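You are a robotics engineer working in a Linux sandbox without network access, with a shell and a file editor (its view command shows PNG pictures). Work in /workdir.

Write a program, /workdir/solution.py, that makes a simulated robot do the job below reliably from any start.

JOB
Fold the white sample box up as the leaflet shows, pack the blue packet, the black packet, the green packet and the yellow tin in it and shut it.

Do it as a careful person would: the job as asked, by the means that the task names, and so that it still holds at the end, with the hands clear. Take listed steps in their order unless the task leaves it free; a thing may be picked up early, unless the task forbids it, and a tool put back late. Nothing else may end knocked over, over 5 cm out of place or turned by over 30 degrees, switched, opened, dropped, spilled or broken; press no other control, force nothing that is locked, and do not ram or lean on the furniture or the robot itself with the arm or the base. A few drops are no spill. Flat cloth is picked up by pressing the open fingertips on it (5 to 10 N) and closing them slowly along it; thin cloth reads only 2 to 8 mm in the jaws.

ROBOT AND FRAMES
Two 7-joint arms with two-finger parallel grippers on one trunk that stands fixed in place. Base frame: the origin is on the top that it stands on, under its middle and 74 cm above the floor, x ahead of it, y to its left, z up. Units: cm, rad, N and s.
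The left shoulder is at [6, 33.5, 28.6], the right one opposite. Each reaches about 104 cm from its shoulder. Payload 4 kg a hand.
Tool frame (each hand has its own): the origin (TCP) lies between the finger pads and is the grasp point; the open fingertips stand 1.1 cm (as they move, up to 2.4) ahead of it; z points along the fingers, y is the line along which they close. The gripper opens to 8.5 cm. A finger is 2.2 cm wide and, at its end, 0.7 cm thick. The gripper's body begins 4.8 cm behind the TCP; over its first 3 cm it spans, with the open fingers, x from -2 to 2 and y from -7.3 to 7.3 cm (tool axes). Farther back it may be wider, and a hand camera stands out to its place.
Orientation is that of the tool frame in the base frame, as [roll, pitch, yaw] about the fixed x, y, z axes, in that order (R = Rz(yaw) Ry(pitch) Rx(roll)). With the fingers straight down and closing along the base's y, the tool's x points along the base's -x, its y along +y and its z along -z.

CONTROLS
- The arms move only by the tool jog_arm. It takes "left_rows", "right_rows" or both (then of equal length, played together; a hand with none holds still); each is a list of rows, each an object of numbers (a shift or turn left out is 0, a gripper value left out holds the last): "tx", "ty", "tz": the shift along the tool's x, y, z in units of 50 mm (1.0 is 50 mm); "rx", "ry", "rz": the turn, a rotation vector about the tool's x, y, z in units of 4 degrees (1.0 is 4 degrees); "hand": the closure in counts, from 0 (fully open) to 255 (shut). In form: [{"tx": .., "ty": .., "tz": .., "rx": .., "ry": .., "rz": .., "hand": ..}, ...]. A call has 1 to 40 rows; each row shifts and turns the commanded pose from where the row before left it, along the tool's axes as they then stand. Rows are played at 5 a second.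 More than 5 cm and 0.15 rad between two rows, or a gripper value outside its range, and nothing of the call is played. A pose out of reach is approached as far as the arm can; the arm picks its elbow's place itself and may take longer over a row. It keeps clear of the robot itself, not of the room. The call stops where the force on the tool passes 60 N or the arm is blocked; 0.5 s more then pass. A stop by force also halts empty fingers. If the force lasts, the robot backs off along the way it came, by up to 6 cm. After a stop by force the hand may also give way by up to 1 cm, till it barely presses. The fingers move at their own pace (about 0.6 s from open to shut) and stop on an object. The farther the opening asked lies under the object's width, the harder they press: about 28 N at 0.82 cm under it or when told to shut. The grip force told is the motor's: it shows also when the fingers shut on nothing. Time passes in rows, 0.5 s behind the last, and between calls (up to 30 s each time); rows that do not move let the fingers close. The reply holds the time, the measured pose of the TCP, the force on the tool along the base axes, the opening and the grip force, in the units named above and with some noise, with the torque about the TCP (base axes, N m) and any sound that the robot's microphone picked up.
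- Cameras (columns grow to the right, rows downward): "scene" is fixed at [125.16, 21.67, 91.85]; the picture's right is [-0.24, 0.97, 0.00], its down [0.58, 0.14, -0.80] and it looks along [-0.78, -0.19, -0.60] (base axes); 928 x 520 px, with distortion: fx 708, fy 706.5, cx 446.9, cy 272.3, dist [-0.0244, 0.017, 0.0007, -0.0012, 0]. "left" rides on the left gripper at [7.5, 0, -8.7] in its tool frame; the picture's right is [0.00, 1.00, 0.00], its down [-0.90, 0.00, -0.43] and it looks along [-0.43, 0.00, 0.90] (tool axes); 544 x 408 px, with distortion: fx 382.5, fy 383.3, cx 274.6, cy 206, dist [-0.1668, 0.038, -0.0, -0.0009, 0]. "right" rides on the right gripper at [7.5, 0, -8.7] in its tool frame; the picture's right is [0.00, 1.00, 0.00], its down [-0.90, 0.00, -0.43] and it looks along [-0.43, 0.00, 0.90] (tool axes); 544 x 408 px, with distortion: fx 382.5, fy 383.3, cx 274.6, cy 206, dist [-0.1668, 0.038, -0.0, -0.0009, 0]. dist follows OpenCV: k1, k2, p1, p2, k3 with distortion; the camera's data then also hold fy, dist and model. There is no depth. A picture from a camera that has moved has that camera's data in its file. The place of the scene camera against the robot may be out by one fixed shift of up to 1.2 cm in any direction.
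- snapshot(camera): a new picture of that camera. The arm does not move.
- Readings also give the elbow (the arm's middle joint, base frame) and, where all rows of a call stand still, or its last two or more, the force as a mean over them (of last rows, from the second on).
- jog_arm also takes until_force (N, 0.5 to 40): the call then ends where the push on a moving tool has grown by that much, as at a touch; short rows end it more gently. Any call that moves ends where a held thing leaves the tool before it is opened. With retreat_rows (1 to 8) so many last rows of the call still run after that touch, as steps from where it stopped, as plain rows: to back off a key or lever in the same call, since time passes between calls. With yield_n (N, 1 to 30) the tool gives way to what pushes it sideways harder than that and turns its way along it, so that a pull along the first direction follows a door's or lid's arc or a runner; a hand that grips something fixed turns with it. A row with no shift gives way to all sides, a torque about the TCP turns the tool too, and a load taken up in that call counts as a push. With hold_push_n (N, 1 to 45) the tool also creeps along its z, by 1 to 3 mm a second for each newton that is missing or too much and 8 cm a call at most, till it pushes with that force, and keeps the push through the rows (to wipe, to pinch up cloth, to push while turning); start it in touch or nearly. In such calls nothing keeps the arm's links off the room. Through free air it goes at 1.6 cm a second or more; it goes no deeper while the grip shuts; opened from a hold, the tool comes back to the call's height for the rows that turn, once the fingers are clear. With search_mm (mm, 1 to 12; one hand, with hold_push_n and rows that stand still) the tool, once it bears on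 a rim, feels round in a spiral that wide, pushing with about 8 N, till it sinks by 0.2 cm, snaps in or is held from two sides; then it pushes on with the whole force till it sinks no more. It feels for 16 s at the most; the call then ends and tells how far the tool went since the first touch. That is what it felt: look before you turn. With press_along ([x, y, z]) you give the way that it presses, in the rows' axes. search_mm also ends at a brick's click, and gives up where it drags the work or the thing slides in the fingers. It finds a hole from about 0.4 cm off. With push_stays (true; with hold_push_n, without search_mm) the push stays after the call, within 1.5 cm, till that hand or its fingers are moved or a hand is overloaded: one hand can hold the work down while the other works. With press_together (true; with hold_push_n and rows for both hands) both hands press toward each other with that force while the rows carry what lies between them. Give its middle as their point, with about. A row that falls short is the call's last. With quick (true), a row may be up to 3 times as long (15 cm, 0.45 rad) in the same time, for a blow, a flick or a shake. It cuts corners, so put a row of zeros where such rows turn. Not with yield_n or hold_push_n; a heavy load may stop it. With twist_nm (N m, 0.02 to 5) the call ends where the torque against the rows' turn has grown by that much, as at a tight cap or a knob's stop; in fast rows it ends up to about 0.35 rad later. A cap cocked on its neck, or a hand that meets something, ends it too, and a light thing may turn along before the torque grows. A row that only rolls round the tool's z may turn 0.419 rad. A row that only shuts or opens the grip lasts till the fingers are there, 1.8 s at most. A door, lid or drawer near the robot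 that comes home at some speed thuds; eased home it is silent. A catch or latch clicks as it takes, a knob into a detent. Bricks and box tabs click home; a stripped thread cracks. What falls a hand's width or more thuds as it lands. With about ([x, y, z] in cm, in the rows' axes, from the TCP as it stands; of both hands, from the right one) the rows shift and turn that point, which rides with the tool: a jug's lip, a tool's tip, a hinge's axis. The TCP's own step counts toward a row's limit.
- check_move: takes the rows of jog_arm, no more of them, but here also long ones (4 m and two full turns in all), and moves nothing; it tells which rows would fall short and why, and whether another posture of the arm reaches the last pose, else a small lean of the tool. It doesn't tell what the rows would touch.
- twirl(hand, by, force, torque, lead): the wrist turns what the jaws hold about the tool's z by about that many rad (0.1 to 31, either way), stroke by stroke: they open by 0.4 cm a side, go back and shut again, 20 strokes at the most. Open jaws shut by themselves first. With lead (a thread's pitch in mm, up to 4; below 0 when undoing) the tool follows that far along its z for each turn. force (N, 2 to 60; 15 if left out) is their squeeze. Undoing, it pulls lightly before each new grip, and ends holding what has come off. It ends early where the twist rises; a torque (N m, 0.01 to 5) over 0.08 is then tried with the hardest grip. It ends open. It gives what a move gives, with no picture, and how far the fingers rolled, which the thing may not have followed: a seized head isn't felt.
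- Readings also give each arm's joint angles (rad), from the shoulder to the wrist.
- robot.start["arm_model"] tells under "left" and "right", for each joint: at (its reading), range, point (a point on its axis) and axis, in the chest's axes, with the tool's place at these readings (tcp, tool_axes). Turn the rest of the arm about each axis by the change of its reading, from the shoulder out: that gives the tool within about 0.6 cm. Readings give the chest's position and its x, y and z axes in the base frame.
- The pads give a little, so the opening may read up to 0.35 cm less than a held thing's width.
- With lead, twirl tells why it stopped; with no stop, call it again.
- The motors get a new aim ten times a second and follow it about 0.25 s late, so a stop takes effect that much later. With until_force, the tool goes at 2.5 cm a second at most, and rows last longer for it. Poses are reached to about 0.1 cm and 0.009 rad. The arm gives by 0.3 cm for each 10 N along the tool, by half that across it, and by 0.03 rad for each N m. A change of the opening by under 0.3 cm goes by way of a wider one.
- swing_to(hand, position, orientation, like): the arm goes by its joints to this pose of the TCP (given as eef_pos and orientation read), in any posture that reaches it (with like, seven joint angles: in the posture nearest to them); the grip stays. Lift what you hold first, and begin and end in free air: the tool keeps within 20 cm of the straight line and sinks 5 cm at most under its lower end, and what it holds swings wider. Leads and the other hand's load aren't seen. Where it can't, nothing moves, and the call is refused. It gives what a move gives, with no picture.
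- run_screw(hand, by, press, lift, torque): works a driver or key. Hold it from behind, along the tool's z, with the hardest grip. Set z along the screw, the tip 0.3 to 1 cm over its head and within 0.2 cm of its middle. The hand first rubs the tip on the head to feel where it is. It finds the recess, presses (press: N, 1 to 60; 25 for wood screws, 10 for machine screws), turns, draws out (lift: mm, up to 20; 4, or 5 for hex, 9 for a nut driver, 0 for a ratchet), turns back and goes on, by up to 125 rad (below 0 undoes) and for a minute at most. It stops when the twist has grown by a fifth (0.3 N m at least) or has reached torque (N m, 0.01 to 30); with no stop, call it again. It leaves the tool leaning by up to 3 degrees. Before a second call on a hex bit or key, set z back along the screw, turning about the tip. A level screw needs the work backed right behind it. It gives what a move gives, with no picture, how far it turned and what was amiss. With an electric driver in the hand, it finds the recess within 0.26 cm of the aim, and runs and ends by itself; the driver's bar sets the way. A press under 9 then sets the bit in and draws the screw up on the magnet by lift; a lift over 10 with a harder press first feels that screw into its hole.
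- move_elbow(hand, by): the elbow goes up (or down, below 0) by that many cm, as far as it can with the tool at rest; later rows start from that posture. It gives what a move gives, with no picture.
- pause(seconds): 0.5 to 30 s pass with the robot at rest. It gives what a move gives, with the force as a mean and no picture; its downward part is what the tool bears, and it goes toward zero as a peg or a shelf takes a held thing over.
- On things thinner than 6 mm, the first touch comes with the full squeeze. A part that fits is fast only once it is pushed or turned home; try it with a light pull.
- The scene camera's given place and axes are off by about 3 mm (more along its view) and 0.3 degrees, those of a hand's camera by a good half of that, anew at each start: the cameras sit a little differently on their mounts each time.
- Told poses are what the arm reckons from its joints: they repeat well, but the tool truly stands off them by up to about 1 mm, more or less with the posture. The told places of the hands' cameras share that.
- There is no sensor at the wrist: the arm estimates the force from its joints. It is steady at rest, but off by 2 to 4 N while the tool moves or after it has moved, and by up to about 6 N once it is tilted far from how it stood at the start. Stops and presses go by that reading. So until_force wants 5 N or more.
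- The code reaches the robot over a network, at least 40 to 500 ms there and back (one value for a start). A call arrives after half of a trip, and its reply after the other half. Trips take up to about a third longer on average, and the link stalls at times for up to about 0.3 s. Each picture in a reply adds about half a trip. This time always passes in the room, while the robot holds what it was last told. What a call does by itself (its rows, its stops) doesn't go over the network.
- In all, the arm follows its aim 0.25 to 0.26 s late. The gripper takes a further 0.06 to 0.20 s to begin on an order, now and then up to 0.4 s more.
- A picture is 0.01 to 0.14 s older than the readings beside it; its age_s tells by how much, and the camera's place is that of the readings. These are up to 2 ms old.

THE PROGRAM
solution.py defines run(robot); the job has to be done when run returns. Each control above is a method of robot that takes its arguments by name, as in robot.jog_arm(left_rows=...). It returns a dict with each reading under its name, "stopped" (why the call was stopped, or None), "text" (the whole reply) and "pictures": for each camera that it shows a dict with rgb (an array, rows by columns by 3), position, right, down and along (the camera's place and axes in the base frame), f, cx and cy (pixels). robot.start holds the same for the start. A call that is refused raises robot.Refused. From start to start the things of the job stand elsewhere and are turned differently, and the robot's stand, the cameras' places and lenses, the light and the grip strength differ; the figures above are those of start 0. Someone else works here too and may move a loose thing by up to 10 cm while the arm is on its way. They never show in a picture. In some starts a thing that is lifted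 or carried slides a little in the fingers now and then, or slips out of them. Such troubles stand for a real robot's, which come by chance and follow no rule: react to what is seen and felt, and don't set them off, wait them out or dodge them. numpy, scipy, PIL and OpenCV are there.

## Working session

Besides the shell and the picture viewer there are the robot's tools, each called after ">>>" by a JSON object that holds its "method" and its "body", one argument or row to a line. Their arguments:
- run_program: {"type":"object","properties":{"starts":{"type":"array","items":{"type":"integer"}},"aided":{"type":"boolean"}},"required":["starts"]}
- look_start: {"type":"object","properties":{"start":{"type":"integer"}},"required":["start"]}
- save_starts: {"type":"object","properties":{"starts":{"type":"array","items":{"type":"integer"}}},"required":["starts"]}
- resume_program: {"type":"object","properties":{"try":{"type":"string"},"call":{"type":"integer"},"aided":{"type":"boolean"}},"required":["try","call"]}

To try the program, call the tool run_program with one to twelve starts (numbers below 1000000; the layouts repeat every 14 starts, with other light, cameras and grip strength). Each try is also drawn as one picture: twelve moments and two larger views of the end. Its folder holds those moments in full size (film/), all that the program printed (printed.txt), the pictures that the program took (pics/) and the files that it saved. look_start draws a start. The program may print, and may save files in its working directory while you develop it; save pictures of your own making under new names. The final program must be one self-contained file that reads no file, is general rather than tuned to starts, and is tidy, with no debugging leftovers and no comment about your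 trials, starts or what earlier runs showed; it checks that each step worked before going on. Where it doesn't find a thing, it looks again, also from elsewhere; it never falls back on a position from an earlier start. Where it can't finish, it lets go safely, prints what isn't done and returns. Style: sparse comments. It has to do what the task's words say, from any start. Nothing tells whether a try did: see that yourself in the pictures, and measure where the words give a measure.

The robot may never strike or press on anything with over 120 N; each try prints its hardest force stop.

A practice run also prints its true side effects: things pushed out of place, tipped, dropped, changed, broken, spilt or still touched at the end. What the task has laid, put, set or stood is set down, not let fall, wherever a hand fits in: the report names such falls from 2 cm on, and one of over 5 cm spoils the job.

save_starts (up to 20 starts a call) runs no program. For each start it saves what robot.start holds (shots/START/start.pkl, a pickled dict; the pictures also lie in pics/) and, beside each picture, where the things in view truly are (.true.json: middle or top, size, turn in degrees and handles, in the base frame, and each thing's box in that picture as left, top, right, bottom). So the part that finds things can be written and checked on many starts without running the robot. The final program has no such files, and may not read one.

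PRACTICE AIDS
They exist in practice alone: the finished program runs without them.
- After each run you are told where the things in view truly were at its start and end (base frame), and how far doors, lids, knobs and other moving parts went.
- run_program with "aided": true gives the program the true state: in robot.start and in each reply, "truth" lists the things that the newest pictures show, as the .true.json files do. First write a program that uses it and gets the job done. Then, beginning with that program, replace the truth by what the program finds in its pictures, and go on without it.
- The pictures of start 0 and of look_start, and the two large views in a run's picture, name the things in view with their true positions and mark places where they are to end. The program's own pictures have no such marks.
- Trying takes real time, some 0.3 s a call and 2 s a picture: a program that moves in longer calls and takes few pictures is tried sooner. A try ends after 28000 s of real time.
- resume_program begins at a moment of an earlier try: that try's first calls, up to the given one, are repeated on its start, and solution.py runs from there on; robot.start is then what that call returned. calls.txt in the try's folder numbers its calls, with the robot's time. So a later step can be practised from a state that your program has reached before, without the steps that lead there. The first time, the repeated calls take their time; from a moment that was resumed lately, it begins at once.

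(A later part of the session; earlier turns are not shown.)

```bash
cd /workdir; ls src dev; wc -l src/*.py; ls runs | tail -15; cat dev/brief.sh; cat dev/build.sh
```

```text
dev:
a.txt
after.txt
b.txt
bak058
before.txt
brief.sh
build.sh
d_vision_051.py
data.py
e.py
e1.py
e2.py
e3.py
e4.py
e5.py
e6.py
e7.py
e8.py
e_steps_044.py
ed.py
exp1.py
exp_flip.py
last.sh
lib0.py
lib1.py
lib2.py
maps.py
mem.txt
mont.py
o1.txt
o2.txt
off.py
ov.py
rect.py
room.png
rooms
sol036.py
steps.py
steps_v1.py
t.py
t10.py
t11.py
t12.py
t13.py
t14.py
t15.py
t16.py
t17.py
t18.py
t19.py
t2.py
t20.py
t21.py
t22.py
t23.py
t24.py
t25.py
t26.py
t27.py
t28.py
t29.py
t3.py
t30.py
t31.py
t32.py
t33.py
t4.py
t40.py
t41.py
t42.py
t43.py
t44.py
t45.py
t46.py
t5.py
t9.py
tmap.py
tmap2.py
util.py
v.png
v0.png
v1.png
v10.png
v11.png
v2.png
v4.png
v6.png
w.png
x1.py

src:
a_base.py
b_rig.py
c_model.py
d_vision.py
dbg.py
e_steps.py
f_plan.py
g_job.py
   170 src/a_base.py
   282 src/b_rig.py
    93 src/c_model.py
   370 src/d_vision.py
   119 src/dbg.py
   448 src/e_steps.py
   218 src/f_plan.py
   510 src/g_job.py
  2210 total
078_start201
078_start204
078_start206
078_start207
078_start208
079_start183
079_start187
079_start190
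079_start196
079_start200
079_start201
079_start206
079_start208
079_start210
079_start214
# brief.sh [run number]: anomalies with the step they came in
cd /workdir/runs; date; n=${1:-$(ls -d */ | tail -1 | cut -c1-3)}
for d in ${n}_*/; do echo "== $d"; python3 - $d <<'PY'
import sys,re
L=open(sys.argv[1]+'log.txt').read().split('\n'); step=''; shown=None; n={}
for l in L:
    if l.startswith('['):
        step=l; k=l.split()[3]; n[k]=n.get(k,0)+1; continue
    odd = l.startswith(('##','END','Trace','  File','    ')) and not l.startswith('      ') and 'click, click' not in l or l.startswith(('   hover','   found','   press')) or re.match(r'^[A-Za-z]+Error',l)
    m=re.search(r'bears ([-\d.]+)',l); odd = odd or m and float(m[1])<.55
    m=re.search(r'err \[ *([-\d.]+) +([-\d.]+) *\] ([-\d.]+) m([\d.]+)',l); odd = odd or m and (max(abs(float(m[1])),abs(float(m[2])))>.55 or abs(float(m[3]))>2 or float(m[4])<.88)
    if odd:
        if shown is not step and not l.startswith(('END','## The box is')): print(step[:130]); shown=step
        print(l[:150])
print(n, step[:18])
PY
done
# build.sh [final | RESUME STOP]
cd /workdir/src
cat a_base.py b_rig.py c_model.py d_vision.py e_steps.py f_plan.py g_job.py > ../solution.py
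if [ "$1" != final ]; then cat dbg.py >> ../solution.py; echo "RESUME, STOP, VERBOSE = ${1:-None}, ${2:-None}, ${3:-None}" >> ../solution.py; fi
python3 -m py_compile ../solution.py; rm -rf ../__pycache__
```

```bash
cd /workdir; cat src/e_steps.py
```

```text
# ---------------------------------------------------------------- the folds, in the box's frame

Grasp = namedtuple('Grasp', 'p R width opening drawback')


def tip(point, R, gap=OPEN, edge=0., grip=None, push=(0, 0, 0)):
    """The pose that puts the fingertips' middle, plus edge, at point."""
    return np.asarray(point, float) - edge - R[:, 2] * tip_ahead(gap), R, gap if grip is None else grip, np.array(push)


def nudge(point, toward, lean=0, gap=OPEN, push=(0, 0, 0)):
    """Both fingertips side by side, their leading edge at point, the camera trailing."""
    R = facing(down(toward, lean), -toward)
    return tip(point, R, gap, -1.1 * R[:, 0], push=push)


def raised(pose, by):
    return (pose[0] + by * Z, *pose[1:3])


def centres_of(poses):
    return np.array([p + hand_balls(gap) @ R.T for p, R, gap, *_ in poses])


def key_poses(poses):
    """The first pose and the few others that differ most, in their order."""
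    shapes = centres_of(poses)[:, [0, 7, HAND_BALLS - 1]]
    chosen = [0]
    while True:
        away = norm(shapes[:, None] - shapes[chosen]).max(-1).min(-1)
        if away.max() < 4.5 or len(chosen) == 7:
            return [poses[i] for i in sorted(chosen)]
        chosen.append(away.argmax())


class Way:
    """One hand's part in a step: named stretches of poses, begun from a hover above the first."""

    def __init__(self, drawback=0., hover=7., foot=(0, 0), **stretches):
        self.stretches, self.drawback, self.foot = stretches, drawback, foot
        self.poses = [pose for stretch in stretches.values() for pose in stretch]
        self.hover = raised(self.poses[0], hover)
        self.keys = key_poses([self.hover] + self.poses)
        self.centres = centres_of(self.poses)
        self.helpers = [None]

    def __getitem__(self, name):
        return self.stretches[name]

    def from_points(self, points):
        return (norm(self.centres[:, :, None] - points) - RADII[:HAND_BALLS, None]).min(initial=9)

    def low(self):
        """Points that outline where the hand comes down to the height of the things."""
        radii = np.broadcast_to(RADII[:HAND_BALLS], self.centres.shape[:2])
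        low = self.centres[..., 2] - radii < 2.2
        return np.concatenate([self.centres[low] + radii[low][:, None] * d for d in (X, -X, Y, -Y)]) * [1, 1, 0]


def holders(work, spots, away, standing, gap=0):
    """Ways for the other hand to press the blank down, clear of the working hand and the standing walls."""
    walls = box_points(standing, 1)
    walls, found = walls[walls[:, 2] > 1], []
    for lean, turn, side in itertools.product((0, 20, 35), (0, 45, -45, 90, -90), (1, -1)):
        back = spin(Z, np.radians(turn)) @ away
        R = facing(down(-back, lean), side * back)
        for rank, spot in enumerate(spots):
            touch = tip((*spot, CARD + 1.1 * sin(lean)), R, gap)
            way = Way(lean / 60 + rank * .2, foot=spot, press=[raised(touch, .8), touch])
            if (way.from_points(walls) > .1 and (lean or side > 0)
                    and apart(work.centres, way.centres[1], HAND, HAND).min() > 2.4):
                found.append(way)
                break
    return sorted(found, key=lambda way: way.drawback)


class Step:
    """goal: the hinge angles that it leaves; least: what its own hinge has to measure then;
    shows: whether a look alone proves it done; halfway: shapes that a failure may leave;
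    feet: points that need the table under them, and by how much."""
    feet, least, shows, halfway, focus, looks, manner = [], 0, True, [], (0, 0), 1, {}

    def reached(self, angles):
        return not self.least or all(angles.get(name, 0) >= min(self.least, a - 5) for name, a in self.goal.items())

    def remedy(self, angles):
        return self

    def sweep(self, angles):
        before = box_points(angles)
        moved = [box_points({**angles, **{k: a * u + angles.get(k, 0) * (1 - u) for k, a in self.goal.items()}})
                 for u in (.5, 1)]
        points = np.concatenate([before] + moved)
        return points[np.unique(np.round(points / 2), axis=0, return_index=True)[1]]


class Crease(Step):
    """Lifts a flat panel by the friction on its edge, gets under it and overbends it, as it springs back."""

    def __init__(self, hinge, point, length, over, dwell, rest, least, spots, standing, gap=OPEN):
        self.name, self.goal, self.least, self.shows, self.dwell = hinge, {hinge: rest}, least, least > 0, dwell
        self.out = out = PANELS[hinge][1]
        self.feet, self.focus = [(*point, -.5)], (0, 0 if point[1] < 10 else 17)
        self.radial = radial = lambda a: out * cos(a) + Z * sin(a)
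        along = lambda a: Z * cos(a) - out * sin(a)

        def at(u, z, lean=0, push=(0, 0, 0)):
            return nudge((*point, z) + u * out, -out, lean, gap, push)

        def arc(a, r):
            return r * cos(a) + .15 * sin(a), .15 + r * sin(a) - .15 * cos(a)

        self.lifted = 30 if over else 52
        ways = dict(
            catch=[at(length + .9, 1), at(length + .8, 0, 0, -Z), at(length, 0, 0, -Z),
                   at(length, 0, 0, -12 * out - Z)],
            lift=[at(*arc(a, length), 0, -12 * radial(a) + 2 * along(a)) for a in (0, 4, 15, 30, 42, 52)
                  if a <= self.lifted],
            back=[at(*arc(self.lifted / 2.3, length)), at(length + .7, .9 if over else 1.5)])
        if over:
            ways['under'] = [at(length + .5, 0), at(length, 0, 0, -7 * out)] + [
                at(length * cos(a), length * (sin(a) - sin(8)), 0, -7 * radial(a) + 2 * along(a)) for a in (25, 42)]
            ways['over'] = [at(length * cos(60), .6 * length, 8, -4 * out), at(*arc(90, .7 * length), 12, -5 * out)] + [
                at(*arc(a, .72 * length), np.clip(165 - a, 0, 12), 5.5 * along(a)) for a in np.linspace(105, over, 5)]
            ways['leave'] = [at(*arc(a, .75 * length), 12) for a in (145, 120) if a < over] + [
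                at(*arc(90, .8 * length), 12), at(2, .9 * length, 12), at(3, 8, 12)]
        work = Way(**ways)
        work.helpers = holders(work, spots, -out, standing)
        self.works = [work]

    def perform(self, act, way):
        act.hold()
        caught = act.angles.get(self.name, 0) > 9
        for _ in range(0 if caught else 3):
            act.work(way['catch'][1:], .4)
            act.settle_on(way['catch'][-1], self.out)
            act.work(way['lift'], .35)
            caught = act.bears(way['lift'][-1], -self.radial(self.lifted)) > .4
            act.work(way['back'], .6)
            if caught:
                break
        if 'over' not in way.stretches:
            return need(caught, 'the edge slipped off the fingers')
        act.work(way['under'], .45)
        act.work(way['over'], .6)
        act.rig.wait(self.dwell)
        act.work(way['leave'], 1.2)


class Ear(Step):
    """Turns an ear in with one finger while the other backs the side wall."""
    least = 68

    def __init__(self, s, t):
        self.name = ('ear', s, t)
        self.goal = {self.name: 86}

        def at(a, flip, z=1.3, u=.4, v=-.6):
            ear, inward = t * Y * cos(a) - s * X * sin(a), -t * Y * sin(a) - s * X * cos(a)
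            corner = np.array([s * (8.65 + u + 1.1 * cos(a) + .35 * sin(a)), t * (7.33 + v), z])
            return tip(corner + ear * 1.65, facing(-Z, -flip * inward), 2.6)

        self.works = [Way(hover=6, near=[at(0, f, u=3), at(0, f, u=1.5)],
                          turn=[at(a, f) for a in range(0, 91, 15)] + [at(90, f, v=-3.3)],
                          leave=[at(90, f, v=0), at(90, f, v=2.5), at(90, f, 7, v=2.8)]) for f in SIGNS]
        spots = [(0, -13), (-3 * s, -13)] if t > 0 else [(0, 13), (0, 19)]
        for work in self.works:
            work.helpers = holders(work, spots, -t * Y, WALLS, 6)

    def perform(self, act, way):
        act.hold()
        act.work(way['near'], 2)
        act.work(way['turn'], .6)
        act.rig.wait(1.5)
        act.work(way['leave'], 1.2)


class Front(Step):
    """Pulls the front wall up, rolls the inner wall over the ears and presses its tabs into the floor."""
    name, goal, least, shows, feet = 'front', {'front': 90, 'top': 80, 'inner': 100}, 80, False, [(0, -7, 1.5)]
    halfway = [{'front': 48, 'top': top, 'inner': inner} for top, inner in ((7, 11), (30, 40), (46, 54))]

    def __init__(self):
        self.works = [self.way(flip) for flip in SIGNS]
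        for work in self.works:
            work.helpers = holders(work, [(0, 2.5), (0, 4)], Y, WALLS)

    @staticmethod
    def way(flip):
        def at(u, z, lean, gap, finger=0, grip=None):
            R = facing(down(Y, lean), flip * X)
            outward = R[:, 1] * np.sign(-R[1, 1])
            return tip((0, -7.66 - u, z), R, gap, finger * outward * gap / 2, grip)

        def pinch(a, lean, grip=0):
            return at(5.12 * cos(a) + .25 + 2.45 * sin(lean), .15 + 5.12 * sin(a) + 2.45 * cos(lean), lean, 0, 0, grip)

        def bear(lean, z, grip, y=0, push=0):
            R = facing(down(flip * X, lean), flip * X)
            return np.array([0, -7.16 + y, z]), R, grip, -push * Z

        return Way(
            hover=5,
            scoop=[at(11.8, 4, 25, 4.5, 1), at(11.6, .45, 25, 4.5, 1), at(10.3, .5, 25, 4.5, 1), at(8.6, 1.7, 25, 4.5, 1)]
            + [pinch(0, 25)] * 4,
            pull=[pinch(a, 25 - a / 3) for a in (15, 30, 45, 60, 75, 92)],
            free=[pinch(75, 10), pinch(55, 25)] + [pinch(55, 25, 4.3)] * 3 + [at(9, 13, 22, 4.3), at(10.5, 12, 22, 4.3, -1)],
            roll=[at(u, z, 22, 4.3, -1) for u, z in ((8.5, 7.3), (5, 8), (2.5, 8.7), (0, 8.8), (-2, 8.1), (-3.2, 6.7))],
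            right=[at(u, z, 22, 4.3, -1) for u, z in ((8.5, 4), (5, 3.6), (2.8, 4.4), (.9, 5), (-.4, 5.6), (-3.2, 5.8))],
            tuck=[at(.35, z, lean, 3.9, 1) for z, lean in ((4.3, 22), (3, 12), (2.4, 0))],
            close=[at(.35, 2.4, 0, gap, 1) for gap in (3.1, 2.3, 1.5)],
            hitch=[at(.35, 2.9, 0, 1.5, 1), at(.2, 3.6, 0, 1.2, 1, 0)],
            lean=[bear(0, 4.7, 1.5), bear(45, 4, 1.5), bear(45, 3.5, 1.5)],
            press=[bear(45, 3.5, .5)] * 3 + [bear(45, 2.9, .5, y, 32) for y in (0, -.4, .4, 0)],
            harder=[bear(45, 2.9, 0, 0, 32)] * 2 + [bear(45, 2.9, 0, y, 44) for y in (0, -.5, .5, 0)],
            ease=[bear(45, 2.9, 1.5, 0, 12)] * 2 + [bear(45, 3.5, 1.5)],
            leave=[bear(45, 3.5, 3)] * 2 + [bear(45, 5, 3.5), bear(45, 9, 3.5), bear(45, 11, 3.5, -3)])

    def perform(self, act, way):
        act.hold()
        if panels(act.angles)['inner'][0][:, 1].min() < -16.5:
            act.work(way['scoop'][1:2], 1.5)
            act.work(way['scoop'][2:], .5)
            need(act.rig.gap(act.worker) > .12, 'the inner wall is not between the fingers')
            act.work(way['pull'], .6)
            act.rig.wait(2)
            act.work(way['free'], 1.2)
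        act.hold()
        roll = way['right' if act.angles.get('top', 0) > 20 else 'roll']  # once creased, it is pushed by its top
        act.work(roll[:1], 2)
        act.work(roll[1:], .6)
        act.work(way['tuck'], .4)
        self.lock(act, way)

    def lock(self, act, way):
        stands = act.angles.get('front', 0) > self.least  # it does so only on its tabs
        if not stands:
            act.rig.heard = ''
        for _ in range(3):
            act.work(way['close'], .2)
            if act.rig.gap(act.worker) > 1.62:  # the tabs jam on the floor unless the inner wall is drawn up
                act.work(way['hitch'], .1)
            if act.rig.gap(act.worker) < 1.62:
                break
        else:
            act.work((way['roll'] + way['tuck'])[::-1], .6)
            raise Trouble('the inner wall does not fold down')
        act.work(way['lean'], .6)
        for _ in range(3):
            act.work(way['press'], .25)
            act.work(way['harder'], .25)
            act.work(way['ease'], .4)
            if act.rig.heard.count('click') >= 2:
                break
        act.work(way['leave'], 1)
        need(stands or act.rig.heard.count('click') >= 2, 'the tabs did not click home')


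def rear(y, z, push=(0, 0, 0)):
    return nudge((0, y, z), -Y, 30, push=push)


def fore(y, z, lean=0, push=(0, 0, 0)):
    return nudge((0, y, z), Y, lean, push=push)


def front_pinches():
    return [[pinch] + [(*pinch[:2], .45)] * 3
            for pinch in (tip((0, -7.33, 2.6), facing(-Z, flip * X), 1, grip=3.5) for flip in SIGNS)]


class Back(Step):
    """Swings the lid up by its flap, pulled taut, so that it comes to rest high enough to get under it."""
    name, goal, least, feet, focus = 'back', {'back': 22, 'flap': 58}, 10, [(0, -7.6, 1.5), (0, 7.6, 1.5)], (0, 14)

    def __init__(self):
        def swing(a, flip, grip=0, pull=3, depth=1.4):
            flap = np.r_[0, polar(72 + .53 * a)]
            root = np.r_[0, [7.66, .15] + 19.38 * polar(a)]
            return tip(root + depth * flap, facing(-flap, flip * X), 0, grip=grip, push=np.r_[0, pull * polar(a)])

        self.works = [Way(
            hover=4,
            near=[swing(0, f, 4, 0, 5.5), swing(0, f, 4, 0)],
            pinch=[swing(0, f, gap, 0) for gap in (2, 0, 0, 0)],
            swing=[swing(a, f) for a in (0, 10, 20, 30, 40, 50, 60, 68)],
            leave=[swing(a, f, pull=1) for a in (55, 42, 30)] + [swing(30, f, 4, 0)] * 3 + [swing(30, f, 4, 0, 6)])
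            for f in SIGNS]
        for work in self.works:
            work.helpers = [Way(pinch=pinch, leave=pinch[:1] * 3) for pinch in front_pinches()]

    def sweep(self, angles):
        return np.concatenate([box_points({**angles, 'back': a}) for a in (0, 34, 68)])

    def perform(self, act, way):
        act.help(act.other['pinch'])
        act.work(way['near'], .7)
        act.work(way['pinch'])
        need(act.rig.gap(act.worker) > .12, 'the flap is not between the fingers')
        act.work(way['swing'], 1)
        act.rig.wait(2)
        act.work(way['leave'], 1.2)
        act.help(act.other['leave'])


class Lid(Step):
    """Raises the back wall, tips the lid over its hinge, tucks the flap in and presses the lid level."""
    name, goal, least = 'lid', {'back': 90, 'lid': 90, 'flap': 90}, 85
    feet, looks, manner = [(0, -7.6, 1.5), (0, 7.6, 1.5), (0, 0, 6.5)], 2, {'tilts': (-20, -8), 'height': 26}
    halfway = [{'back': back, 'lid': lid, 'flap': flap}
               for back, lid, flap in ((52, 15, 58), (52, 52, 58), (85, 60, 58), (90, 82, 90))]

    def __init__(self):
        def on_lid(a, s):
            return [7.66, 5.26] + s * polar(90 + a) + .15 * polar(a)

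        def on_flap(short, a):
            return [7.66, 5.26] + 14.27 * polar(180 - short) + 2.2 * polar(180 - short + a) + .15 * polar(90 - short + a)

        work = Way(
            up=[rear(*p) for p in ((29, 4), (24.8, 4), (23.5, 6), (20.5, 10.3), (16, 14), (12.8, 14.3), (10, 11.5),
                                   (7.9, 8.6))],
            wait=[rear(9.5, 8.4)],
            start=[rear(*on_lid(a, 3.5), -3 * Y) for a in (5, 20)],
            tip=[rear(*on_lid(a, 3.5), -3 * Y) for a in (35, 45)] + [rear(*on_lid(60, 3.2), -3 * Y - 2 * Z)],
            slip=[rear(*on_lid(a, s), -3 * Y) for a, s in ((42, 3.2), (38, 2.2), (38, 1.4))],
            pin=[rear(*on_lid(a, 1.25), -3 * Y - f * Z) for a, f in ((50, 7), (60, 13))],
            leave=[rear(*on_lid(60, 1.25)), rear(9, 9)])
        work.helpers = [Way(
            pinch=pinch,
            let_go=pinch[:1] * 3 + [raised(pinch[0], 5), (pinch[0][0] + 5 * Z - 6 * Y, *pinch[0][1:3]), fore(-13, 7)],
            stop=[fore(-12, 2), fore(-7.85, 2)],
            duck=[fore(-7.85, 2.5, 30)],
            rise=[fore(-12, 4, 30), fore(-12, 9.5, 15)],
            crease=[fore(y, z, 15) for y, z in ((-8.5, 9.5), (-6.5, 8.4), (-4, 7.3))],
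            reach=[fore(-12, 9.5, 15), fore(-12, 14, 15), fore(*on_flap(30, 59) + [-.7, 1.3], 15)],
            tuck=[fore(*on_flap(*pair), 15) for pair in ((30, 59), (27, 85), (24, 110), (19, 120), (13, 114))],
            over=[fore(-8, 7, 15), fore(-8, 11, 10), fore(-3, 11, 5)],
            press=[fore(-3, 7), fore(-3, 5.35)],
            leave=[fore(-3, 6.2), fore(-3, 10)]) for pinch in front_pinches()]
        self.works = [work]

    def sweep(self, angles):
        return np.concatenate([box_points({**angles, 'back': a, 'lid': b}) for a, b in ((25, 0), (55, 10), (90, 0))])

    def perform(self, act, way):
        other = act.other
        act.help(other['pinch'])
        act.work(way['up'], 1.2)
        act.rig.wait(2)
        act.work(way['wait'])
        act.help(other['let_go'], 3)
        act.help(other['stop'], 1.2)
        act.work(way['start'], .6)
        act.help(other['duck'], .6)
        act.work(way['tip'], .6)
        act.work(way['slip'] + way['pin'], .4)  # the fingers slide to the hinge only while the lid is steep
        act.help(other['rise'], 2)
        if act.angles.get('lid', 0) > 30:  # a try that failed may have flattened the flap
            act.help(other['crease'], .4)
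            act.rig.wait(2)
            act.help(other['crease'][::-1], .6)
        act.help(other['reach'], 2)
        act.help(other['tuck'], .4)
        act.help(other['over'], 1.2)
        act.help(other['press'], .5, until_force=20)
        act.rig.wait(3)
        act.work(way['leave'], .5)
        act.help(other['leave'][:1], .3)
        act.help(other['leave'][1:], 2)

    def remedy(self, angles):
        kind = Shut if angles.get('lid', 0) > 72 and angles.get('back', 0) > 80 else Lid
        return self if type(self) is kind else kind()


class Shut(Lid):
    """Presses home a lid that is tucked in but stands proud."""

    def __init__(self):
        self.works = [Way(hover=4, press=[nudge((0, -4, 8), toward), nudge((0, -4, 5.4), toward, push=-8 * Z)],
                          leave=[nudge((0, -4, z), toward) for z in (6.2, 8)]) for toward in (Y, -Y)]

    def sweep(self, angles):
        return box_points(angles)

    def perform(self, act, way):
        act.work(way['press'], .4)
        act.rig.wait(4)
        act.work(way['leave'], .3)


@cache
def grasps(name):
    """Ways to hold a thing, in its own frame."""
    found = []
    for lean, roll, spare in itertools.product(range(-45, 46, 15), range(0, 360, 45 if 'tin' in name else 90), (2.5, 1.2)):
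        width = SIZES[name][roll % 180 == 0]
        R = spin(Z, np.radians(roll)) @ spin(Y, np.radians(lean)) @ facing(-Z, X)
        drawback = abs(lean) / 30 + (abs(lean) > 30) + (lean > 30) + 2 * (width > SIZES[name][1]) + 1.5 * (spare < 2)
        found.append(Grasp(tip((0, 0, .5 + .9 * abs(sin(lean))), R, width)[0], R, width, min(width + spare, OPEN), drawback))
    return sorted(found, key=lambda grasp: grasp.drawback)


@cache
def touches(name):
    """Ways to bear on a thing's top with the fingertips, in its own frame."""
    found = []
    for lean, turn, side, off in itertools.product((0, 20, 40, 55), range(0, 360, 30), SIGNS, (0, .8, 1.5)):
        back = np.r_[polar(turn), 0]
        R = facing(down(-back, lean), side * back)
        if from_thing(name, np.zeros(3), off * back) < -.6:
            p = tip(off * back + SIZES[name][2] * Z, R, 1, 1.1 * side * R[:, 0] * (lean > 0))[0]
            found.append(Grasp(p, R, .2, 1, lean / 40 + 1.5 * off))
    return found


class Pack(Step):
    """Only tells the planner that a hand has to reach a thing's slot."""
    goal, feet = {}, [(0, 0, 4)]

    def __init__(self, name):
        self.name = name
        self.works = [Way(g.drawback, put=placed((*SLOTS[name], 90), [(g.p, g.R, g.width + .8)]))
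                      for g in grasps(name) if g.drawback < .6 and abs(g.R[1, 1]) > .9]


WALLS = {**{('side', s): 88 for s in SIGNS}, **{('ear', s, t): 86 for s in SIGNS for t in SIGNS}}


def all_steps():
    """Groups in their order; within a group any order will do."""
    tray = {**WALLS, **Front.goal}
    wings = {('wing', s): 92 for s in SIGNS}
    return [
        [Crease(('side', s), (8.65 * s, 0), 5.1, 153, 5, 88, 80, [(-3 * s, 0), (-5 * s, 0)], {('side', -s): 88})
         for s in SIGNS],
        [Ear(s, t) for s in SIGNS for t in SIGNS],
        [Crease('inner', (0, -13.1), 5.53, 0, 0, 18, 0, [(0, -1), (0, 2.5)], WALLS)],
        [Front()],
        [Crease(('wing', s), (8.19 * s, 21.3), 4.22, 166, 2, 92, 84, [(-3 * s, 20), (-4.8 * s, 20)],
                {**tray, ('wing', -s): 92}, 4.5) for s in SIGNS]
        + [Crease('flap', (0, 27.04), 4.2, 112, 2, 63, 45, [(0, 18), (0, 16)], {**tray, **wings})],
        *([Pack(name)] for name in THINGS),
        [Back()],
        [Lid()]]
```

```bash
cd /workdir; cat src/g_job.py
```

```text
# ---------------------------------------------------------------- the job

SURVEY = ((30, 22, -150), (42, 14, -90), (27, 15, -10), (56, 36, 0), (36, 46, 80), (46, 10, 30))
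MOST_SETBACKS = 8
HOLDING = 28
RESTS = ((40, 40), (32, 22), (30, 56), (55, 45), (14, 63))
Load = namedtuple('Load', 'name grasp gap source level')


class Act:
    """Plays a step's stretches at the box's place."""

    def __init__(self, rig, choice, place, angles):
        self.rig, self.worker, self.other, self.angles = rig, choice.hand, choice.helper, angles
        self.place, self.held_at = place, place

    def work(self, poses, step=1.):
        self.rig.go(self.worker, placed(self.place, poses), step)

    def help(self, poses, step=1., **options):
        self.rig.go(OTHER[self.worker], placed(self.held_at, poses), step, **options)

    def hold(self):
        self.rig.press(OTHER[self.worker], placed(self.held_at, self.other['press'])[1], HOLDING)

    def settle_on(self, pose, out):
        """Corrects the box's place by where the pressing fingers really meet its edge."""
        for _ in range(4):
            miss = (to_local(self.place, self.rig.pose(self.worker)[0]) - pose[0]) @ out
            if abs(miss) < .08:
                break
            self.place = self.place + to_base((0, 0, self.place[2]), miss * out)
            need(displaced(self.place, self.held_at) < 1.6, 'the blank gives way')
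            self.work([pose], .4)

    def bears(self, pose, direction):
        """Share of the intended push that meets resistance."""
        direction = to_base((0, 0, self.place[2]), direction)
        intended = self.rig.give(self.worker) @ placed(self.place, [pose])[0][3]
        return self.rig.lag(self.worker) @ direction / (intended @ direction)


class Job:
    def __init__(self, robot):
        self.rig, self.groups = Rig(robot), all_steps()
        self.place, self.angles, self.things, self.packed = None, {}, {}, {}
        self.whites, self.glare, self.views, self.surveyed = {}, Counter(), [], False
        self.planner = self.rechecked = self.last = self.load = self.handled = None

    @property
    def box(self):
        return self.place, self.angles

    @property
    def height(self):
        return max(box_points(self.angles)[:, 2].max() + 4, 9)

    # ---- looking

    def shoot(self, camera):
        view = View(camera, self.rig.picture(camera), {h: self.rig.body(h) for h in HANDS}, self.rig.room)
        if camera in self.whites:
            view.balance(*self.whites[camera])
        return view

    def tour(self, height):
        views = []
        for k in range(len(SURVEY)):
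            goals = {}
            for hand, (x, y, azimuth) in zip(HANDS, (SURVEY[k], SURVEY[k - 2])):
                camera_side = np.r_[polar(azimuth * SIDE[hand]), 0]
                goals[hand] = np.array([x, y * SIDE[hand], height]), facing(-Z, camera_side), OPEN
            self.rig.travel(goals, height)
            views += [self.shoot(camera) for camera in HANDS + ('scene',) * (k in (1, 4))]
        return views

    def survey(self):
        views = []
        for height in (40, 36, 44):
            views += self.tour(height)
            for camera in HANDS + ('scene',):
                own = [v for v in views if v.camera == camera]
                self.whites[camera] = guess_white(own)
                self.glare[camera] = np.mean([v.burnt.all(-1).mean() for v in own])
            for view in views:
                view.balance(*self.whites[view.camera])
            self.place = find_box(views, {})
            roomy = Room(views, self.place, {}).roomy
            found = {name: find_thing(views, name, self.box, roomy) for name in THINGS}
            self.things = {name: place for name, (place, quality) in found.items() if quality > .3}
            seen = box_match(views, *self.box)[0] > .75
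            if seen and len(self.things) == len(THINGS):
                break
        need(seen, 'the flat box was not found')
        need(len(self.things) == len(THINGS), 'not found: ' + ', '.join(set(THINGS) - set(self.things)))
        self.rig.room = Room(views, self.place, self.things)
        self.planner = Planner(self.rig.room)
        self.look_at_box((0, 6), count=2)
        self.map_room(views + self.views)
        self.surveyed = True

    def map_room(self, views):
        """Looks straight down past the nearest tall things, to learn how much of the space before them is free."""
        wanted = (norm(GROUND[..., :2] - self.place[:2]) < 36) & (from_columns(GROUND) > 5) & (GROUND[..., 0] > 2)
        for left in range(3, -1, -1):
            room = self.rig.room = self.planner.room = Room(views, self.place, self.things)
            tall = GROUND[wanted & room.solid[..., 11]]
            if not left or not len(tall):
                break
            spot = tall[(norm(tall[:, :2] - self.place[:2]) - tall[:, 0] / 2).argmin()]
            wanted &= norm(GROUND - spot) > 12
            try:
                views.append(self.look_at_spot(spot, height=52, tilts=(21, 14)))
            except Trouble as trouble:
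                print('Setback:', trouble)

    def bring(self, goals, poses=(), sight=None, height=0):
        """Moves hands to their goals; an idle one waits clear of the coming poses and of a line of sight."""
        if len(goals) == 1:
            (hand, goal), = goals.items()
            idle = OTHER[hand]
            busy = np.array([balls(hand, *pose[:2], OPEN)[0] for pose in (goal, *poses)])

            def clearance(pose):
                own = balls(idle, *pose[:2], OPEN)[0]
                seen = 99 if sight is None else (norm(own[:, None] - sight) - RADII[:, None]).min() - 3
                return min(apart(own, busy).min(), seen, 8) - norm(pose[0] - now[0]) / 100
            now = self.rig.pose(idle)
            rests = [(np.array([x, y * SIDE[idle], 38.]), facing(-Z, np.array([x - 6, (y - 33.5) * SIDE[idle], 0])))
                     for x, y in RESTS]
            rest = max(rests + [now] * int(now[0][2] > 28), key=clearance)
            goals = goals if rest is now else {**goals, idle: rest}
        self.rig.travel(goals, max(height, self.height))

    def look(self, focus, around, earlier=(), height=40, tilts=(18, 4, -10), toward=None):
        """A picture from above, from another side than the earlier ones."""
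        def liking(hand, pose):
            p, R = self.rig.pose(hand)
            alike = max((view.axes[0] @ pose[1][:, 1] for view in earlier), default=0)
            effort = norm(pose[0] - p) / 40 + abs(posture(hand, *pose[:2])[6] - self.rig.joints(hand)[6]) / 2
            return (toward(pose[1][:, 0]) if toward else 0) - effort - 2.5 * max(alike, -.3) - 30 * self.glare[hand]
        hand, pose = self.planner.viewpoint(focus, height, tilts, liking)
        self.bring({hand: pose}, sight=np.concatenate([around + (pose[0] - around) * u for u in (.1, .35, .6, .85)]))
        return self.shoot(hand)

    def look_at_spot(self, spot, earlier=(), **manner):
        return self.look(spot, spot + 10 * np.array([X, Y, -X, -Y]), earlier, **manner)

    def look_at_box(self, focus=(0, 0), loose=(), shapes=(), count=1, **manner):
        """Measures the box's place and the hinges named in loose, and tells its shape from the other ones given."""
        def fit(place):
            fits = [fit_box(views, place, angles) for angles in (self.angles, *shapes)]
            best = max(fits, key=lambda fit: fit[2] + 4 * (fit is fits[0]))
            place, angles, _ = fit_box(views, *best[:2], loose, .4) if loose else best
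            return box_match(views, place, angles)[0], place, angles

        views = []
        for _ in range(count + 2):
            views.append(self.look(to_base(self.place, (*focus, 0)), to_base(self.place, box_points(self.angles, 8)),
                                   views, toward=lambda side: abs(side[:2] @ polar(self.place[2])), **manner))
            if len(views) < count:
                continue
            best = fit(self.place)
            if best[0] < .85:
                near = norm(GROUND[..., :2] - self.place[:2]) < 16
                moved = fit(find_box(views, best[2], near, self.place[2] + np.arange(-60, 61, 5)))
                best = moved if moved[0] > best[0] + .05 else best
            if best[0] >= .85:
                break
        need(best[0] > .75, 'the box does not look as it should')
        self.place, self.angles, self.views = *best[1:], views
        for name, at in self.things.items():
            if in_view(views, name, at) and fit_thing(views, name, at, self.box)[1] < .3:
                self.find(name)

    def find(self, name):
        """Looks for a thing near its last place, then all over the table."""
        last, views = self.things[name] * [1, 1, 0], []
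        for attempt in range(4):
            views += [self.look_at_spot(last, views)] if attempt < 2 else self.tour(40)
            place, quality = find_thing(views, name, self.box, self.rig.room.roomy & (
                norm(GROUND - last) < (22 if attempt < 2 else 200)))
            if quality > (.5, .3, .45, .45)[attempt]:
                self.things[name] = place
                return
        raise Trouble(f'the {name} is not to be found')

    def recover(self, name):
        """Finds a thing after a mishap, which may have left a packet lying on its side."""
        self.find(name)
        view, flat = self.look_at_spot(self.things[name] * [1, 1, 0]), name.removesuffix(TIPPED)
        place = self.things.pop(name)
        fits = {shape: fit_thing([view], shape, place, self.box) for shape in SIZES if shape.startswith(flat)}
        self.handled = max(fits, key=lambda shape: fits[shape][1] - .15 * (shape != flat))
        self.things[self.handled] = fits[self.handled][0] if fits[self.handled][1] > .5 else place

    def box_stayed(self, hand):
        """A hovering hand's picture can only raise a doubt, which a look from above then settles."""
        near, before = [self.shoot(hand)], self.place
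        share = box_match(near, *self.box)[0]
        other = fit_box(near, *self.box, step=1.5)[0]
        if share > .6 and (displaced(before, other) < 1.4 or box_match(near, other, self.angles)[0] < share + .08):
            return True
        if self.rechecked is not None and displaced(before, self.rechecked) < .7:
            return True
        self.look_at_box((0, 6))
        self.rechecked = before
        return False

    # ---- moving things

    def others(self, name):
        packed = {other: np.r_[to_base(self.place, at * [1, 1, 0])[:2], at[2] + self.place[2]]
                  for other, at in self.packed.items()}
        return {other: at for other, at in {**self.things, **packed}.items() if other != name}

    def obstacles(self, name):
        box = to_base(self.place, box_points(self.angles, 1))
        walls = [box[box[:, 2] * u > .9] * [1, 1, u] for u in (1, .8, .6, .4, .2)]
        rims = [edge_points(np.array_split(solid(other, at), 2)[1], .7) * [1, 1, u]
                for other, at in self.others(name).items() for u in (1, .5)]
        return cKDTree(np.concatenate(walls + rims))

    def carry(self, name, hand, grasp, target, level=0.):
        """Picks a thing up and sets it down at target. False if it was not where it had been seen."""
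        rig, source, self.handled = self.rig, self.things[name], name

        def at(place, z, gap=None):
            return placed(place, [(grasp.p + z * Z, grasp.R, gap)])[0]
        self.planner.failed_moves.append((hand, grasp, source))
        self.bring({hand: at(source, 7, grasp.opening)}, [at(source, 0), at((source + target) / 2, 7), at(target, 0)])
        seen, quality = fit_thing([self.shoot(hand)], name, source, self.box)
        seen[2] = source[2] + wrap(2 * (seen[2] - source[2])) / 2
        if quality < .3 or norm(seen[:2] - source[:2]) > 1.5 or abs(seen[2] - source[2]) > 15:
            self.find(name)
            return False
        on_card = CARD * on_grid([to_base(self.place, mid) for mid, _ in panels(self.angles).values()])
        lying = from_grid(on_card, seen[None])[0]
        rig.go(hand, [at(seen, 7)], 2)
        rig.lower(hand, at(seen, lying))
        held = rig.grip(hand, grasp.width - 1)
        need(held > grasp.width - .7, f'the {name} is not between the fingers')
        rig.carrying, self.things[name] = hand, seen
        self.load = Load(name, grasp, held, seen, lying)
        self.set_down(target, level)
        self.planner.failed_moves.pop()
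        return True

    def still_held(self):
        hand = self.rig.carrying
        if self.rig.gap(hand) > self.load.gap - .4 and self.rig.reading[hand + '_gripper_force'] > 8:
            return True
        self.things[self.load.name] = np.r_[self.rig.pose(hand)[0][:2], self.load.source[2]]
        self.rig.carrying = None
        return False

    def set_down(self, place, level):
        rig, hand, (name, grasp, *_) = self.rig, self.rig.carrying, self.load
        pose = placed(place, [(grasp.p + level * Z, grasp.R, None)])[0]
        rig.travel({hand: raised(pose, 7)}, 12.5)
        need(self.still_held(), f'the {name} slipped out')
        for _ in range(2):
            if rig.pose(hand)[0][2] > pose[0][2] + .8:
                rig.play({hand: [pose]}, .5, until_force=8)
        need(self.still_held(), f'the {name} slipped out')
        need(rig.pose(hand)[0][2] < pose[0][2] + 1.2, f'the {name} does not go down')
        rig.grip(hand, max(grasp.width, self.load.gap) + .8)
        rig.carrying, self.things[name] = None, place
        rig.rise(hand, self.height + 1)

    def drag(self, name, hand, touch, target):
        """Draws a thing over the table, with the fingertips on its top."""
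        rig, source, self.handled = self.rig, self.things[name], name
        start, end = (placed(at, [(touch.p, touch.R, touch.opening)])[0] for at in (source, target))
        self.planner.failed_moves.append((hand, touch, source))
        self.bring({hand: raised(start, 7)}, [start, end])
        rig.lower(hand, raised(start, .5))
        rig.press(hand, start, 12)
        rig.play({hand: [(rig.aim[hand][0] + target - source, end[1])]}, .5, until_force=20)
        rig.rise(hand, self.height + 1)
        self.things[name] = target
        self.find(name)

    def clearings(self, name):
        """Places that a thing can be dragged to and then grasped at, and their merits."""
        room, source = self.rig.room, self.things[name]
        targets = source + [(*length * polar(a), 0) for a in range(0, 360, 20) for length in (4, 7, 10)]
        outline = spread(base_outline(name), np.linspace(source, targets, 7).reshape(-1, 3))
        box = cKDTree(to_base(self.place, box_points(self.angles, 1))[:, :2])
        free = np.min([room.free(outline), from_columns(outline), box.query(outline[..., :2])[0],
                       from_grid(room.inland, outline) - 1,
                       *(from_thing(*other, outline) for other in self.others(name).items())], (0, 2)).reshape(7, -1)
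        merits = (self.planner.graspable(name, targets, self.obstacles(name)) + free[-1].clip(max=4) / 2
                  - norm(targets - source) / 8)
        good = free.min(0) > min(free[0, 0] - .1, .8)
        return targets[good], merits[good]

    def spots(self, name, zones=()):
        """Free places for a thing on the table, and their merits. zones: points to keep off, most urgent first."""
        room, radius = self.rig.room, norm(footprint(name)).max()
        zones = [to_base(self.place, box_points(self.angles, 2)), *zones]
        points = GROUND[::2, ::2].reshape(-1, 3)
        points = points[(from_grid(room.inland, points) > 3.5) & (room.free(points) > radius + 2)
                        & (from_columns(points) > radius + 3)]
        spare = np.min([from_thing(*other, points) - radius for other in self.others(name).items()], 0).clip(max=5)
        away = np.array([cKDTree(zone[:, :2]).query(points[:, :2])[0] - radius for zone in zones])
        line = np.linspace(self.things[name] * [1, 1, 0], points, 12)[2:-2] + 14 * Z
        barred = np.minimum(room.free(line), from_columns(line)).min(0) < 4
        merits = (4 * np.cumprod(away > 1.5, 0).mean(0) + 3 * (away.min(0) > 1.5) + np.clip(away.min(0), 0, 9) / 4
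                  + spare / 3 + np.minimum(from_grid(room.inland, points), 7) / 3
                  + np.minimum(room.free(points), from_columns(points)).clip(max=10) / 4
                  - np.maximum(12 - points[:, 0], 0) / 3 - norm(points[:, :2] - self.things[name][:2]) / 40 - 5 * barred)
        good = (spare > 1) & (away[:2].min(0) > 1.2)
        yaws = np.arange(0, 360, 30)
        return (points[good, None] + yaws[:, None] * Z).reshape(-1, 3), merits[good].repeat(len(yaws))

    def park(self, name, spots, merits):
        """Moves a thing to one of the spots or, where it lies badly for a grasp, into the open first."""
        for action, holds, targets, worst in ((self.carry, grasps, (spots, merits), 4),
                                              (self.drag, touches, self.clearings(name), np.inf),
                                              (self.carry, grasps, (spots, merits), np.inf)):
            move = self.planner.transfer(holds(name), self.things[name], *targets, self.obstacles(name), worst)
            if move:
                action(name, *move)
                return
        raise Trouble(f'no hand can move the {name}')

    def slots(self, name):
        """Places for a thing in the box, and their merits."""
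        slot = SLOTS[name.removesuffix(TIPPED)]
        local = np.array([(*slot, yaw) for yaw in (90, 270)] + list(itertools.product(
            np.arange(-6, 6.1, .5), np.arange(-5, 5.1, .5), range(0, 360, 90))))
        outline = base_outline(name)
        inside = (abs(spread(outline, local)[..., :2] - (0, .55)) < (7.8, 6.45)).all((1, 2))
        places = np.c_[to_base(self.place, local * [1, 1, 0])[:, :2], local[:, 2] + self.place[2]]
        spare = np.min([from_thing(*other, spread(outline, places)).min(1) for other in self.others(name).items()], 0)
        merits = (4 * np.minimum(spare, .5) - 1.5 * norm(local[:, :2] - slot)
                  - 3 * (local[:, 2] % 180 == 0) * ('tin' not in name))
        return places[inside & (spare > .1)], merits[inside & (spare > .1)]

    def pack(self, name):
        name = name if name in self.things else name + TIPPED
        slots, merits = self.slots(name)
        obstacles = self.obstacles(name)
        need(len(slots), f'there is no room for the {name}')
        move = self.planner.transfer(grasps(name), self.things[name], slots, merits, obstacles, 2.6)
        if not move:  # it goes first to where a hand that reaches into the box can take it
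            best, (spots, merits) = slots[np.argsort(-merits)[:8]], self.spots(name)
            return self.park(name, spots, merits + 2 * self.planner.graspable(name, spots, obstacles, best))
        if not self.carry(name, *move, CARD):
            return False
        self.look_at_box()
        place = self.things[name] = fit_thing(self.views, name, self.things[name], self.box, .2, [0])[0]
        corners = to_local(self.place, solid(name, place))[:, :2]
        need((abs(corners) < (8.8, 8)).all(), f'the {name} is not in the box')
        if (abs(corners - (0, 1)) > (8, 7.2)).any():  # the lid's flap or a wing would land on it
            return False
        self.packed[name] = np.r_[to_local(self.place, place * [1, 1, 0])[:2], self.things.pop(name)[2] - self.place[2]]
        return True

    def in_the_way(self, points, places):
        hits = touching(self.things, points, places)
        return [name for name, hit in zip(self.things, hits.any(0)) if hit]

    def relocate(self):
        """Slides the box some way toward a better place, or first puts aside what lies in its path."""
        path, held, options = self.planner.relocation(self.groups, *self.box, self.things)
        points = box_points(self.angles, 2)
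        blocked = touching(self.things, points, path).any(1)
        free = np.argmax(blocked[1:]) if blocked[1:].any() else len(path) - 1
        runs = np.minimum(np.cumprod(held, 0).sum(0) - 1, min(free, 10) if is_flat(self.angles) else free)
        if free < min(3, len(path) - 1):
            name = self.in_the_way(points, path[free + 1][None])[0]
            return self.park(name, *self.spots(name, spread(points, path[free + 1:])))
        best = np.argmax([run - 2 * way.drawback - 9 * (run < 1) - self.planner.doubts[hand, way.foot]
                          for run, (way, hand) in zip(runs, options)])
        (way, hand), path = options[best], path[:runs[best] + 1]
        self.slide(hand, way, path)

    def slide(self, hand, way, path):
        rig = self.rig
        self.bring({hand: placed(self.place, [way.hover])[0]}, [placed(at, way['take'])[0] for at in path[::2]])
        if not self.box_stayed(hand):
            return
        rig.go(hand, placed(self.place, [way.hover]), 2)
        rig.lower(hand, placed(self.place, way['take'])[0])
        rig.go(hand, placed(self.place, way['hold'] * 3), .5)
        path = np.r_[[self.place], ndimage.uniform_filter1d(path, 3, 0)[1:-1], path[-1:]]
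        try:
            rig.go(hand, [placed(at, way['hold'])[0] for at in path], 1, .06)
        finally:
            p, R = rig.pose(hand)
            self.place = min(path, key=lambda at: norm(to_base(at, way['hold'][0][0]) - p)
                             + 10 * norm(turn_between(to_base(at, p, way['hold'][0][1])[1], R)))
        rig.go(hand, placed(self.place, way['take'] * 3 + [way.hover]), 2)
        self.look_at_box((0, 6))

    # ---- folding

    def fold(self, choice):
        step, ways = choice.step, {OTHER[choice.hand]: choice.helper, choice.hand: choice.work}
        ways = {hand: way for hand, way in ways.items() if way}
        zone = np.concatenate([step.sweep(self.angles)] + [way.low() for way in ways.values()])
        for name in self.in_the_way(zone, self.place[None]):
            return self.park(name, *self.spots(name, [to_base(self.place, zone)]))
        self.bring({hand: placed(self.place, [way.hover])[0] for hand, way in ways.items()},
                   placed(self.place, choice.work.keys))
        if not self.box_stayed(choice.hand):
            return False
        self.planner.doubts[choice] += 1
        self.last = step
        for hand, way in ways.items():
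            self.rig.go(hand, placed(self.place, [way.hover]), 2)
            self.rig.lower(hand, placed(self.place, way.poses[:1])[0])
        step.perform(Act(self.rig, choice, *self.box), choice.work)
        self.rig.disentangle(self.height, list(reversed(ways)))
        before, self.angles = self.angles, {**self.angles, **step.goal}
        self.look_at_box(step.focus, [step.name], [{**before, **shape} for shape in [{}] + step.halfway],
                         step.looks, **step.manner)
        need(step.reached(self.angles), f'the fold stands at only {self.angles[step.name]} degrees')
        return True

    def unload(self):
        """A load goes back to where it lay, else to a free spot."""
        rig, hand, (name, grasp, _, place, level) = self.rig, self.rig.carrying, self.load
        spots, merits = self.spots(name)
        merits = merits + self.planner.can_hold(hand, grasp, grasp.width + .8, spots, self.obstacles(name))
        for _ in range(4):
            with suppress(Trouble):
                return self.still_held() and self.set_down(place, level)
            merits[norm(spots[:, :2] - place[:2]) < 10] = -np.inf
            if not rig.carrying or not np.isfinite(merits).any():
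                break
            place, level = spots[merits.argmax()], 0
        rig.carrying = None

    def let_go(self):
        rig = self.rig
        rig.wait(.5)
        if rig.carrying:
            self.unload()
        for hand in HANDS:
            rig.aim[hand] = rig.pose(hand)
            if rig.pose(hand)[0][2] < 25:
                rig.play({hand: [(*rig.aim[hand], min(rig.gap(hand) + 1.2, OPEN))] * 3})
        rig.disentangle(self.height + 3)

    def advance(self):
        self.handled = None
        choice = self.planner.choose(self.groups[0], *self.box)
        if not choice:
            return self.relocate()
        if self.pack(choice.step.name) if isinstance(choice.step, Pack) else self.fold(choice):
            self.tick_off(choice.step)
            return True

    def tick_off(self, step):
        self.angles = {**self.angles, **step.goal}
        self.groups[0].remove(step)
        self.groups = [group for group in self.groups if group]

    def take_stock(self):
        """After a setback: how does the thing last handled lie, and how far has the last fold come?"""
        if self.handled in self.things:
            self.recover(self.handled)
        step = self.last
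        if not step or step not in self.groups[0]:
            return self.look_at_box((0, 4), count=2)
        flat = {name: 0 for name in step.goal}
        self.look_at_box(step.focus, [step.name], [{**self.angles, **shape} for shape in (flat, step.goal, *step.halfway)], 2,
                         **step.manner)
        if step.shows and step.reached(self.angles):
            self.tick_off(step)
            return True
        self.last = self.groups[0][self.groups[0].index(step)] = step.remedy(self.angles)

    def withdraw(self):
        self.let_go()
        self.rig.travel({hand: ready(hand) for hand in HANDS}, self.height)

    def run(self):
        setbacks, idle, upset = 0, 0, False
        while self.groups:
            need(idle < 20, 'the work makes no headway')
            try:
                if upset:
                    self.withdraw()
                if not self.surveyed:
                    self.survey()
                done = upset and self.take_stock() or self.advance()
                setbacks, idle, upset = (0, 0, False) if done else (setbacks, idle + 1, False)
            except Trouble as trouble:
                print('Setback:', trouble)
                setbacks, upset = setbacks + 1, True
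                need(setbacks < MOST_SETBACKS, trouble)


def run(robot):
    job = Job(robot)
    try:
        job.run()
        print('The box is folded, packed and shut.')
    except Trouble as trouble:
        print(f'Stopped, as {trouble}. Not done:', ', '.join(str(step.name) for group in job.groups for step in group))
    try:
        job.withdraw()
    except Trouble as trouble:
        print('The hands could not draw back all the way:', trouble)
```

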